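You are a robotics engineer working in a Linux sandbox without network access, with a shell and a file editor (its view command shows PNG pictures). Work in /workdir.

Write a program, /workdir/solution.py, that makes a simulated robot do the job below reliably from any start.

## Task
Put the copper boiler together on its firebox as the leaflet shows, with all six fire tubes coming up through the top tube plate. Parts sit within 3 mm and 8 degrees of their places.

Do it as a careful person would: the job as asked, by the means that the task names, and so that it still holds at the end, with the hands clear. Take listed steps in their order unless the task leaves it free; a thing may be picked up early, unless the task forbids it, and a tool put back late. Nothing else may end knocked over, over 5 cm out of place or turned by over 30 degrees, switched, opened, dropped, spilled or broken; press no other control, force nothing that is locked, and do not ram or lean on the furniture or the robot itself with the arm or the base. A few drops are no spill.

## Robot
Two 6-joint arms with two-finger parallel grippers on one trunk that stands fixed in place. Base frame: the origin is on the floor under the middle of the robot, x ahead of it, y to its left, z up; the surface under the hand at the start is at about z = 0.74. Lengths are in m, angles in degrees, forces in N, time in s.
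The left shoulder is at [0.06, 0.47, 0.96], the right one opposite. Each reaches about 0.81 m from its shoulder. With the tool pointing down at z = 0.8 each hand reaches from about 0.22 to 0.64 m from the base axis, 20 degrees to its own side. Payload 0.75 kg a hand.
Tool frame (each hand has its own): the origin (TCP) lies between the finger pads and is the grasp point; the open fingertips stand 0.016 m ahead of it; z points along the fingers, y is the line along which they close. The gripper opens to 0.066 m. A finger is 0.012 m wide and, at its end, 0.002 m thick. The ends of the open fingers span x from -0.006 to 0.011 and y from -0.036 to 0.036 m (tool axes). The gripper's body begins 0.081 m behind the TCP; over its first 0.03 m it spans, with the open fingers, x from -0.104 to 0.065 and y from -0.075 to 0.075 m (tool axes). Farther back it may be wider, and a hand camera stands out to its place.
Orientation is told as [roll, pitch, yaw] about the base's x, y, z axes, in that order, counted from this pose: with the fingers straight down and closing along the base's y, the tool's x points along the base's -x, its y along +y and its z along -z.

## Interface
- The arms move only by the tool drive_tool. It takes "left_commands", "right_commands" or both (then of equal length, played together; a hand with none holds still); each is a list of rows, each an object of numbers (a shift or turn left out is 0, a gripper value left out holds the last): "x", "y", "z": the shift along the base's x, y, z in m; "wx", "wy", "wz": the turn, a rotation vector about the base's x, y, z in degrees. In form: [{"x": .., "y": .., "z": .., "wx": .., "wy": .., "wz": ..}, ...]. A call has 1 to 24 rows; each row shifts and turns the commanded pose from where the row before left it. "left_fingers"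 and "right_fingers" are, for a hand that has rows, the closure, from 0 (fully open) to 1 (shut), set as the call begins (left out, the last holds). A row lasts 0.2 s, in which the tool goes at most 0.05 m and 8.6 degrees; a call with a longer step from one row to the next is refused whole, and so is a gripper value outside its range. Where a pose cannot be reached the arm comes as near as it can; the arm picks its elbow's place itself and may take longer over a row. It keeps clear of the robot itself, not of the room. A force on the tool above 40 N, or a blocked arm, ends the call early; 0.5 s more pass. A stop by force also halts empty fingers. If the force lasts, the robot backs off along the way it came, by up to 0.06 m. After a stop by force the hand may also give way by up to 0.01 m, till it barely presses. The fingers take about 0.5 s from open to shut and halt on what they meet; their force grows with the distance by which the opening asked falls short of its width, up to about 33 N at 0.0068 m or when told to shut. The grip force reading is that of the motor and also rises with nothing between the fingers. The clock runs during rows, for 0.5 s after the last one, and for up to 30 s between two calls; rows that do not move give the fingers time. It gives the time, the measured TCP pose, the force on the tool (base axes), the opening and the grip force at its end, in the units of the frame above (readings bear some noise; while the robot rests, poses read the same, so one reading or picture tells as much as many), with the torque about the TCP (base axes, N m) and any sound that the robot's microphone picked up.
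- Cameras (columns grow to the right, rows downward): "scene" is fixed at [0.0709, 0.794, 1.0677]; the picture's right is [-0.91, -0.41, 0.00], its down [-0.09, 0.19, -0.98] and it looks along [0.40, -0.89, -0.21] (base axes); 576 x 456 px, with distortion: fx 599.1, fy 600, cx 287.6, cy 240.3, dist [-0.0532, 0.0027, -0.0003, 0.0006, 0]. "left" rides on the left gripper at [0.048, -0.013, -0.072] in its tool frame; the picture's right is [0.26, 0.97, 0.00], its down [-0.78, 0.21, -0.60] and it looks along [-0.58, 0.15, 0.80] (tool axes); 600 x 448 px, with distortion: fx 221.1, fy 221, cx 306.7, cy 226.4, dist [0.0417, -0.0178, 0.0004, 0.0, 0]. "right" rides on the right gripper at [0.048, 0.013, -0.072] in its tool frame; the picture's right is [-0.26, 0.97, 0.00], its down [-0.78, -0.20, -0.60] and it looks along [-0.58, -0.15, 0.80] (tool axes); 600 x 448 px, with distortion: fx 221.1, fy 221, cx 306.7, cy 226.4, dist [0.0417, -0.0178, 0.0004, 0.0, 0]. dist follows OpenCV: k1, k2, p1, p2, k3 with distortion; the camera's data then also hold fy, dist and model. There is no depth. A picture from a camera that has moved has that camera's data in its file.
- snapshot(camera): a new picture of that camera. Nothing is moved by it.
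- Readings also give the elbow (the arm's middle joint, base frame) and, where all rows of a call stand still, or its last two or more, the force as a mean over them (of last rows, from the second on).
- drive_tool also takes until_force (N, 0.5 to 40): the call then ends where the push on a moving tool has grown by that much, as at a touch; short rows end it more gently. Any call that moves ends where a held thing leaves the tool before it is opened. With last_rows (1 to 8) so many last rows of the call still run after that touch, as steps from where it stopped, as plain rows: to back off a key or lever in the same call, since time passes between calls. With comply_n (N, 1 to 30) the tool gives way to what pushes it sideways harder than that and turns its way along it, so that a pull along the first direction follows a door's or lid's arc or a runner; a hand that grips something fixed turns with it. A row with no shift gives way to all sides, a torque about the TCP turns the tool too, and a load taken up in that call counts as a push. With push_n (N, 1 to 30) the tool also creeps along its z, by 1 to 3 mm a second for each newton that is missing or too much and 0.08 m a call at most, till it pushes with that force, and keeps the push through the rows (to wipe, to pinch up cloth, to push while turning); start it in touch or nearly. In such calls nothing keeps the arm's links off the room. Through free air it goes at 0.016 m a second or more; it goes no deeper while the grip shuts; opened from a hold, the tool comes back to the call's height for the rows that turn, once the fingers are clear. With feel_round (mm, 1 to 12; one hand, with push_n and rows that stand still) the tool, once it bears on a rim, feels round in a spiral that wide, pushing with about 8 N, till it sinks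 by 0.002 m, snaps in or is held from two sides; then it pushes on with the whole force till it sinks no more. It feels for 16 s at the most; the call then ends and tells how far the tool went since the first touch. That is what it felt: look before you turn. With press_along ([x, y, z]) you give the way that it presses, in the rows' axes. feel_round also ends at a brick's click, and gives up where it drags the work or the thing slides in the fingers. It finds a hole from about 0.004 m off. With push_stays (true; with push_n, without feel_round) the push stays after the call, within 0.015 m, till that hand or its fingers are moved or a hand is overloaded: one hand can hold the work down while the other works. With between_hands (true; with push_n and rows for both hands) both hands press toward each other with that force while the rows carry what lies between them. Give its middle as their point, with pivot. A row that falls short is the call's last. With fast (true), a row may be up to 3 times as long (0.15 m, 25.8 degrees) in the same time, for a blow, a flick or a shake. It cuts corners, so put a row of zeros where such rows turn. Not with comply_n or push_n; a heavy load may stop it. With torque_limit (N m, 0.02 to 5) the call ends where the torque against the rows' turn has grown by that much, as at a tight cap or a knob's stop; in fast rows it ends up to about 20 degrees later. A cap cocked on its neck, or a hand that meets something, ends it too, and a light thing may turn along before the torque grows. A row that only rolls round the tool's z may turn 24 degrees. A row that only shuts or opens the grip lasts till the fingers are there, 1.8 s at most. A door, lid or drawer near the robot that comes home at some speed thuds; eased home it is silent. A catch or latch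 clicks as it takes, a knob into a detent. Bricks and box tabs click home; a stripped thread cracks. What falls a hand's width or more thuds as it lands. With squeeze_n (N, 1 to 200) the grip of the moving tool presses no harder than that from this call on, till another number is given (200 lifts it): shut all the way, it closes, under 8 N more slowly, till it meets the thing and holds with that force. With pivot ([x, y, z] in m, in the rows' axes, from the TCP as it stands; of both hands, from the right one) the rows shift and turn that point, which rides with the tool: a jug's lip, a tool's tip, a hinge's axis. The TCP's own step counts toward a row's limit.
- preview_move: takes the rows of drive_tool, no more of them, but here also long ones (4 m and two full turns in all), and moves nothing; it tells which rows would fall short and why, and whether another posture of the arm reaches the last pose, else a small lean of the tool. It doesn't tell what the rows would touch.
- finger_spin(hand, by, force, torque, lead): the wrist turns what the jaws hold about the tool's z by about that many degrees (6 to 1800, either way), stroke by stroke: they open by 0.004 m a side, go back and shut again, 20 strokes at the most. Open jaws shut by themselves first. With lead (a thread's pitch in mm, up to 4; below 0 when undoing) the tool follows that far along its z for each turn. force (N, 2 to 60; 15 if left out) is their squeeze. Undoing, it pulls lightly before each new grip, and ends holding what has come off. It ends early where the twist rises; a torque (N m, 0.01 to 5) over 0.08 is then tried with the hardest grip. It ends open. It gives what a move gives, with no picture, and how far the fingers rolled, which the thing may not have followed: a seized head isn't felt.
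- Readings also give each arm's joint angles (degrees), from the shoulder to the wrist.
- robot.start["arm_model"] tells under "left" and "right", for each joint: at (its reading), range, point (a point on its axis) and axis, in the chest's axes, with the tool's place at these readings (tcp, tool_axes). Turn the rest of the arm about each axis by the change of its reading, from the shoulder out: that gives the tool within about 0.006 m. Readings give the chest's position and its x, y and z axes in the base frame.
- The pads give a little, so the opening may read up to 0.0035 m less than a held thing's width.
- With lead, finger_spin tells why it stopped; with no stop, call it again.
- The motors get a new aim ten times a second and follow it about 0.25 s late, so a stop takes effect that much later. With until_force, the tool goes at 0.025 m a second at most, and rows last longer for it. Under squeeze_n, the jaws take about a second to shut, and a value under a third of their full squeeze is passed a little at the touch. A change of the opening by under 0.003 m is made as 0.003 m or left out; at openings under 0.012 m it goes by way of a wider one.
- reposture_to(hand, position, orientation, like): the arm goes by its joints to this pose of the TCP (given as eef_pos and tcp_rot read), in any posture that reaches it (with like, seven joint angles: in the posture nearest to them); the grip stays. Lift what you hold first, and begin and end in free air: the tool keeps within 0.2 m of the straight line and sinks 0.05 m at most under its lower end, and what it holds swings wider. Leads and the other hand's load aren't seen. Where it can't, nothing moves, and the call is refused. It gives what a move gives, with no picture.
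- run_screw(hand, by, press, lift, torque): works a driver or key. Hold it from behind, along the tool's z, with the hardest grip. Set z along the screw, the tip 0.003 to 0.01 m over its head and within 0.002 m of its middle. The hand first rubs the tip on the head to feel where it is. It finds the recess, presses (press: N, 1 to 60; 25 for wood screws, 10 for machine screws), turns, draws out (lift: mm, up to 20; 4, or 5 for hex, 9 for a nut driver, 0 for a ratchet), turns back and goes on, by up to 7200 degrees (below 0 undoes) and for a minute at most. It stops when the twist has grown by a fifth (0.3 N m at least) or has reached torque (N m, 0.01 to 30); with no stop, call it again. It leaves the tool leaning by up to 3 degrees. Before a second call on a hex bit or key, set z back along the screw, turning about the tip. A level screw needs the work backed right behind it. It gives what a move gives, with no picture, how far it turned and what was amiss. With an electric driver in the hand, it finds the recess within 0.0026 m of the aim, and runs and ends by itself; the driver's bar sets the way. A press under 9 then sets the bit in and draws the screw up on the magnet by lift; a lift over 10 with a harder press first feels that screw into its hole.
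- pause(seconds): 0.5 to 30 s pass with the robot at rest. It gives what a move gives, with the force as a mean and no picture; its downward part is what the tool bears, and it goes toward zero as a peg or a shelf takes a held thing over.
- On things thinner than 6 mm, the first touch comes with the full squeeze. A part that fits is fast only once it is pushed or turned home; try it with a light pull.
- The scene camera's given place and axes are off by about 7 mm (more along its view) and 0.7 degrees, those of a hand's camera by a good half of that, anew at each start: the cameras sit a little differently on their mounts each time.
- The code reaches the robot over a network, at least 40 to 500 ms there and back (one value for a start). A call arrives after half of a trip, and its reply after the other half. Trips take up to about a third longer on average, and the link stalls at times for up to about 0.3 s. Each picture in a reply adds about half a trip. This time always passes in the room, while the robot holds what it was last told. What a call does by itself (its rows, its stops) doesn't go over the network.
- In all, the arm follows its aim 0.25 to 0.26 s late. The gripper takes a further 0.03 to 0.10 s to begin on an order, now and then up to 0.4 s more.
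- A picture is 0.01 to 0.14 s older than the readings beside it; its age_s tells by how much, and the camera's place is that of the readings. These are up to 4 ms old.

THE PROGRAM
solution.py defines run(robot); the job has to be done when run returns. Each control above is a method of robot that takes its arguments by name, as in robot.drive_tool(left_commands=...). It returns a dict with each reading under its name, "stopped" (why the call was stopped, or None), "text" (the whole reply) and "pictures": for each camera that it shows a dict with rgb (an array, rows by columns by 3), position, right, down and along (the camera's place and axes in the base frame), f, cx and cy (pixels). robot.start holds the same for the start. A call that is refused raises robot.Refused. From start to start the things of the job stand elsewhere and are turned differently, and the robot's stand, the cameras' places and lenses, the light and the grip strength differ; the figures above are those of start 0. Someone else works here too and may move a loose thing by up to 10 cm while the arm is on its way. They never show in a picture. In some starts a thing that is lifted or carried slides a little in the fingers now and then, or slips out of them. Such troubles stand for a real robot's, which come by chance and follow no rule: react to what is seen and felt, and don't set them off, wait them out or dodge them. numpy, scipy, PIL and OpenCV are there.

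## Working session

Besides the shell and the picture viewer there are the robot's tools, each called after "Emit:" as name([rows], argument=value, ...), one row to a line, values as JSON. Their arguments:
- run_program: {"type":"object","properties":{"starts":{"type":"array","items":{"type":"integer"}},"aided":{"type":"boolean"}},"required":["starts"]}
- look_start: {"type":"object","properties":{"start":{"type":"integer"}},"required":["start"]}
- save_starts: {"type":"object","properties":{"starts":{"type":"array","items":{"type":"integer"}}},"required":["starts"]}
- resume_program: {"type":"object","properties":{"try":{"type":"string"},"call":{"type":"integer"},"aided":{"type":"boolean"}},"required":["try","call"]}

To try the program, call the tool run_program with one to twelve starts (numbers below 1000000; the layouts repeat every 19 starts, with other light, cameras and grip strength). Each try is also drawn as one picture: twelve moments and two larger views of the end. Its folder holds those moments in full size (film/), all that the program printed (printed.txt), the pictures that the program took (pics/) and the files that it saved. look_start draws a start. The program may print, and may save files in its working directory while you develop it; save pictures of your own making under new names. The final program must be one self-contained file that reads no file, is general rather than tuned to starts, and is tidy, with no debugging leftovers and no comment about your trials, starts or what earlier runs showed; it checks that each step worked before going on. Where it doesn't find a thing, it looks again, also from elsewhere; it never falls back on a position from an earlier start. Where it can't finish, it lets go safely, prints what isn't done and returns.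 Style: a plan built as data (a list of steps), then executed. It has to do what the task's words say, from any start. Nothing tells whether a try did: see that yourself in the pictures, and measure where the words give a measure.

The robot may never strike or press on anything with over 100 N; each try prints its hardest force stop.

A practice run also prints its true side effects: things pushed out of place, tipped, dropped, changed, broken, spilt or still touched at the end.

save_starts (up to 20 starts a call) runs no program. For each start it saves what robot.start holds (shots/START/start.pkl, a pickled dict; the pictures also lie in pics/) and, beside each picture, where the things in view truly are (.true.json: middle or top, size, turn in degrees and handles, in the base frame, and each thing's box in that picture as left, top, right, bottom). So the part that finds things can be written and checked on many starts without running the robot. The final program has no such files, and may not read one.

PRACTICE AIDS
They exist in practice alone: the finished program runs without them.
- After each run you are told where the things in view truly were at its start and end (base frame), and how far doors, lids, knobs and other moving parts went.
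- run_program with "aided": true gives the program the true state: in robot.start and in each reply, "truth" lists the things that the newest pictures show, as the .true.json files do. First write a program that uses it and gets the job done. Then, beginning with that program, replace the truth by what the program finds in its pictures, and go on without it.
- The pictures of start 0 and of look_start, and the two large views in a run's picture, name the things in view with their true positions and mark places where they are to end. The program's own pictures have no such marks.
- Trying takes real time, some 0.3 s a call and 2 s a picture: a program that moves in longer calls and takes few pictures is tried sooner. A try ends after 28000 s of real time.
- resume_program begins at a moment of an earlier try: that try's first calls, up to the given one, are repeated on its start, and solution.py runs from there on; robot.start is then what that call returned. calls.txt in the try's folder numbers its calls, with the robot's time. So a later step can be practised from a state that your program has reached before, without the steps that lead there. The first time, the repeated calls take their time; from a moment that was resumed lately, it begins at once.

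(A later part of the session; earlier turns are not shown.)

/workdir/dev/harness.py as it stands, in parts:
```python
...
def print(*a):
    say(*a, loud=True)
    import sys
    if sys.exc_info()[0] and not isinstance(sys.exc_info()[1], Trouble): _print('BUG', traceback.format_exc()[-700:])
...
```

View /workdir/v/plates.png

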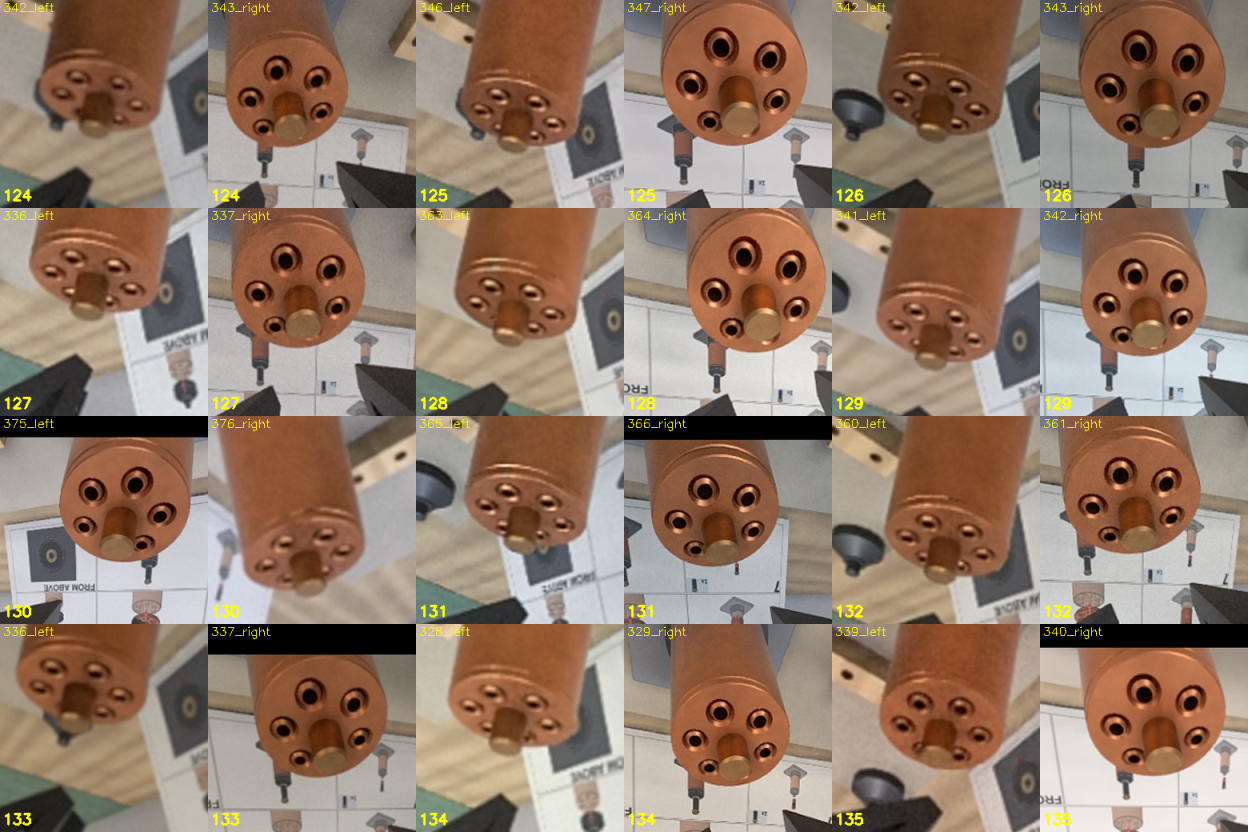

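```bash
cd /workdir; cat > solution.py <<'EOF'
def run(robot):
    print(robot.start["text"][:900])
EOF
```

```text
(no output)
```

Emit:
resume_program(try="029_start130", call=373)

```text
start 130: the program ran to its end; ended at 886 s after 0 calls; force stops 0; side effects: none; picture: runs/030_start130/film.png
truly, at the start (base frame, m): copper fire tube middle [0.321, 0.152, 0.795], turned -90.0 degrees; copper fire tube middle [0.321, -0.118, 0.795], turned -90.0 degrees; copper fire tube middle [0.355, 0.152, 0.795], turned -90.0 degrees; copper fire tube middle [0.355, -0.118, 0.795], turned -90.0 degrees; copper fire tube middle [0.389, 0.152, 0.795], turned -90.0 degrees; copper fire tube middle [0.389, -0.118, 0.795], turned -90.0 degrees; copper boiler shell middle [0.472, 0.304, 0.794], turned 172.0 degrees; top tube plate middle [0.282, -0.284, 0.762], turned -24.0 degrees; black smoke hood middle [0.387, -0.234, 0.769], turned 175.0 degrees; brass topped funnel pipe middle [0.242, 0.371, 0.752], turned 13.0 degrees; boiler firebox middle [0.385, 0.017, 0.784], turned -90.0 degrees; boiler kit board middle [0.335, 0.017, 0.754], turned -90.0 degrees; boiler leaflet middle [0.597, 0.017, 0.873], turned -90.0 degrees
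truly, at the end (base frame, m): copper fire tube middle [0.369, 0.008, 0.845], turned -75.0 degrees; copper fire tube middle [0.369, 0.026, 0.845], turned -119.0 degrees; copper fire tube middle [0.401, 0.008, 0.845], turned -60.0 degrees; copper fire tube middle [0.385, 0.036, 0.845], turned -104.0 degrees; copper fire tube middle [0.401, 0.026, 0.845], turned -60.0 degrees; copper boiler shell middle [0.385, 0.017, 0.838], turned 165.0 degrees; top tube plate middle [0.385, 0.017, 0.89], turned 31.0 degrees; black smoke hood middle [0.385, 0.017, 0.907], turned -113.0 degrees; brass topped funnel pipe middle [0.242, 0.371, 0.752], turned 13.0 degrees; boiler firebox middle [0.385, 0.017, 0.784], turned -90.0 degrees; boiler kit board middle [0.335, 0.017, 0.754], turned -90.0 degrees; boiler leaflet middle [0.597, 0.017, 0.873], turned -90.0 degrees
time: 886.2
left_eef_pos: [0.2355, 0.3867, 0.7663]
left_tcp_rot: [-1.1, -1.3, 104.3]
left_contact_force: [0.7, -1.4, 4.1]
left_torque: [0.07, 0.15, 0.04]
left_opening: 0.04
left_grip_force: 0.1
left_joint angles: [27.1, 7.4, 0.0, 153.8, -5.1, 18.9, 136.2]
left_elbow: [0.147, 0.4261, 1.2498]
left hand out of reach, approached as far as the arm can: row 2 (row 2: the arm would meet the robot's body; short by 0.004 m and 0.0 degrees)
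right_eef_pos: [0.384, 0.0164, 0.9809]
right_tcp_rot: [4.3, -20.8, 56.4]
right_contact_force: [-1.8, -0.7, -1.5]
right_torque: [0.14, -0.06, -0.02]
right_opening: 0.0338
right_grip_force: 0.1
right_joint angles: [54.7, 33.3, 0.0, 58.9, 5.3, 67.3, -3.8]
right_elbow: [0.1839, -0.2951, 1.178]
left joints allow a turn about the tool's z of: [10.0, 0.0]
chest position: [-0.0, -0.0001, 0.9599]
chest axes: [[1.0, 0.0, 0.0], [0.0, 1.0, 0.0], [0.0, 0.0, 1.0]]
```

```bash
cd /workdir; cp dev/final_029.py solution.py; md5sum solution.py
```

```text
8517029f17b9e9c0754161df36f8e207  solution.py
```

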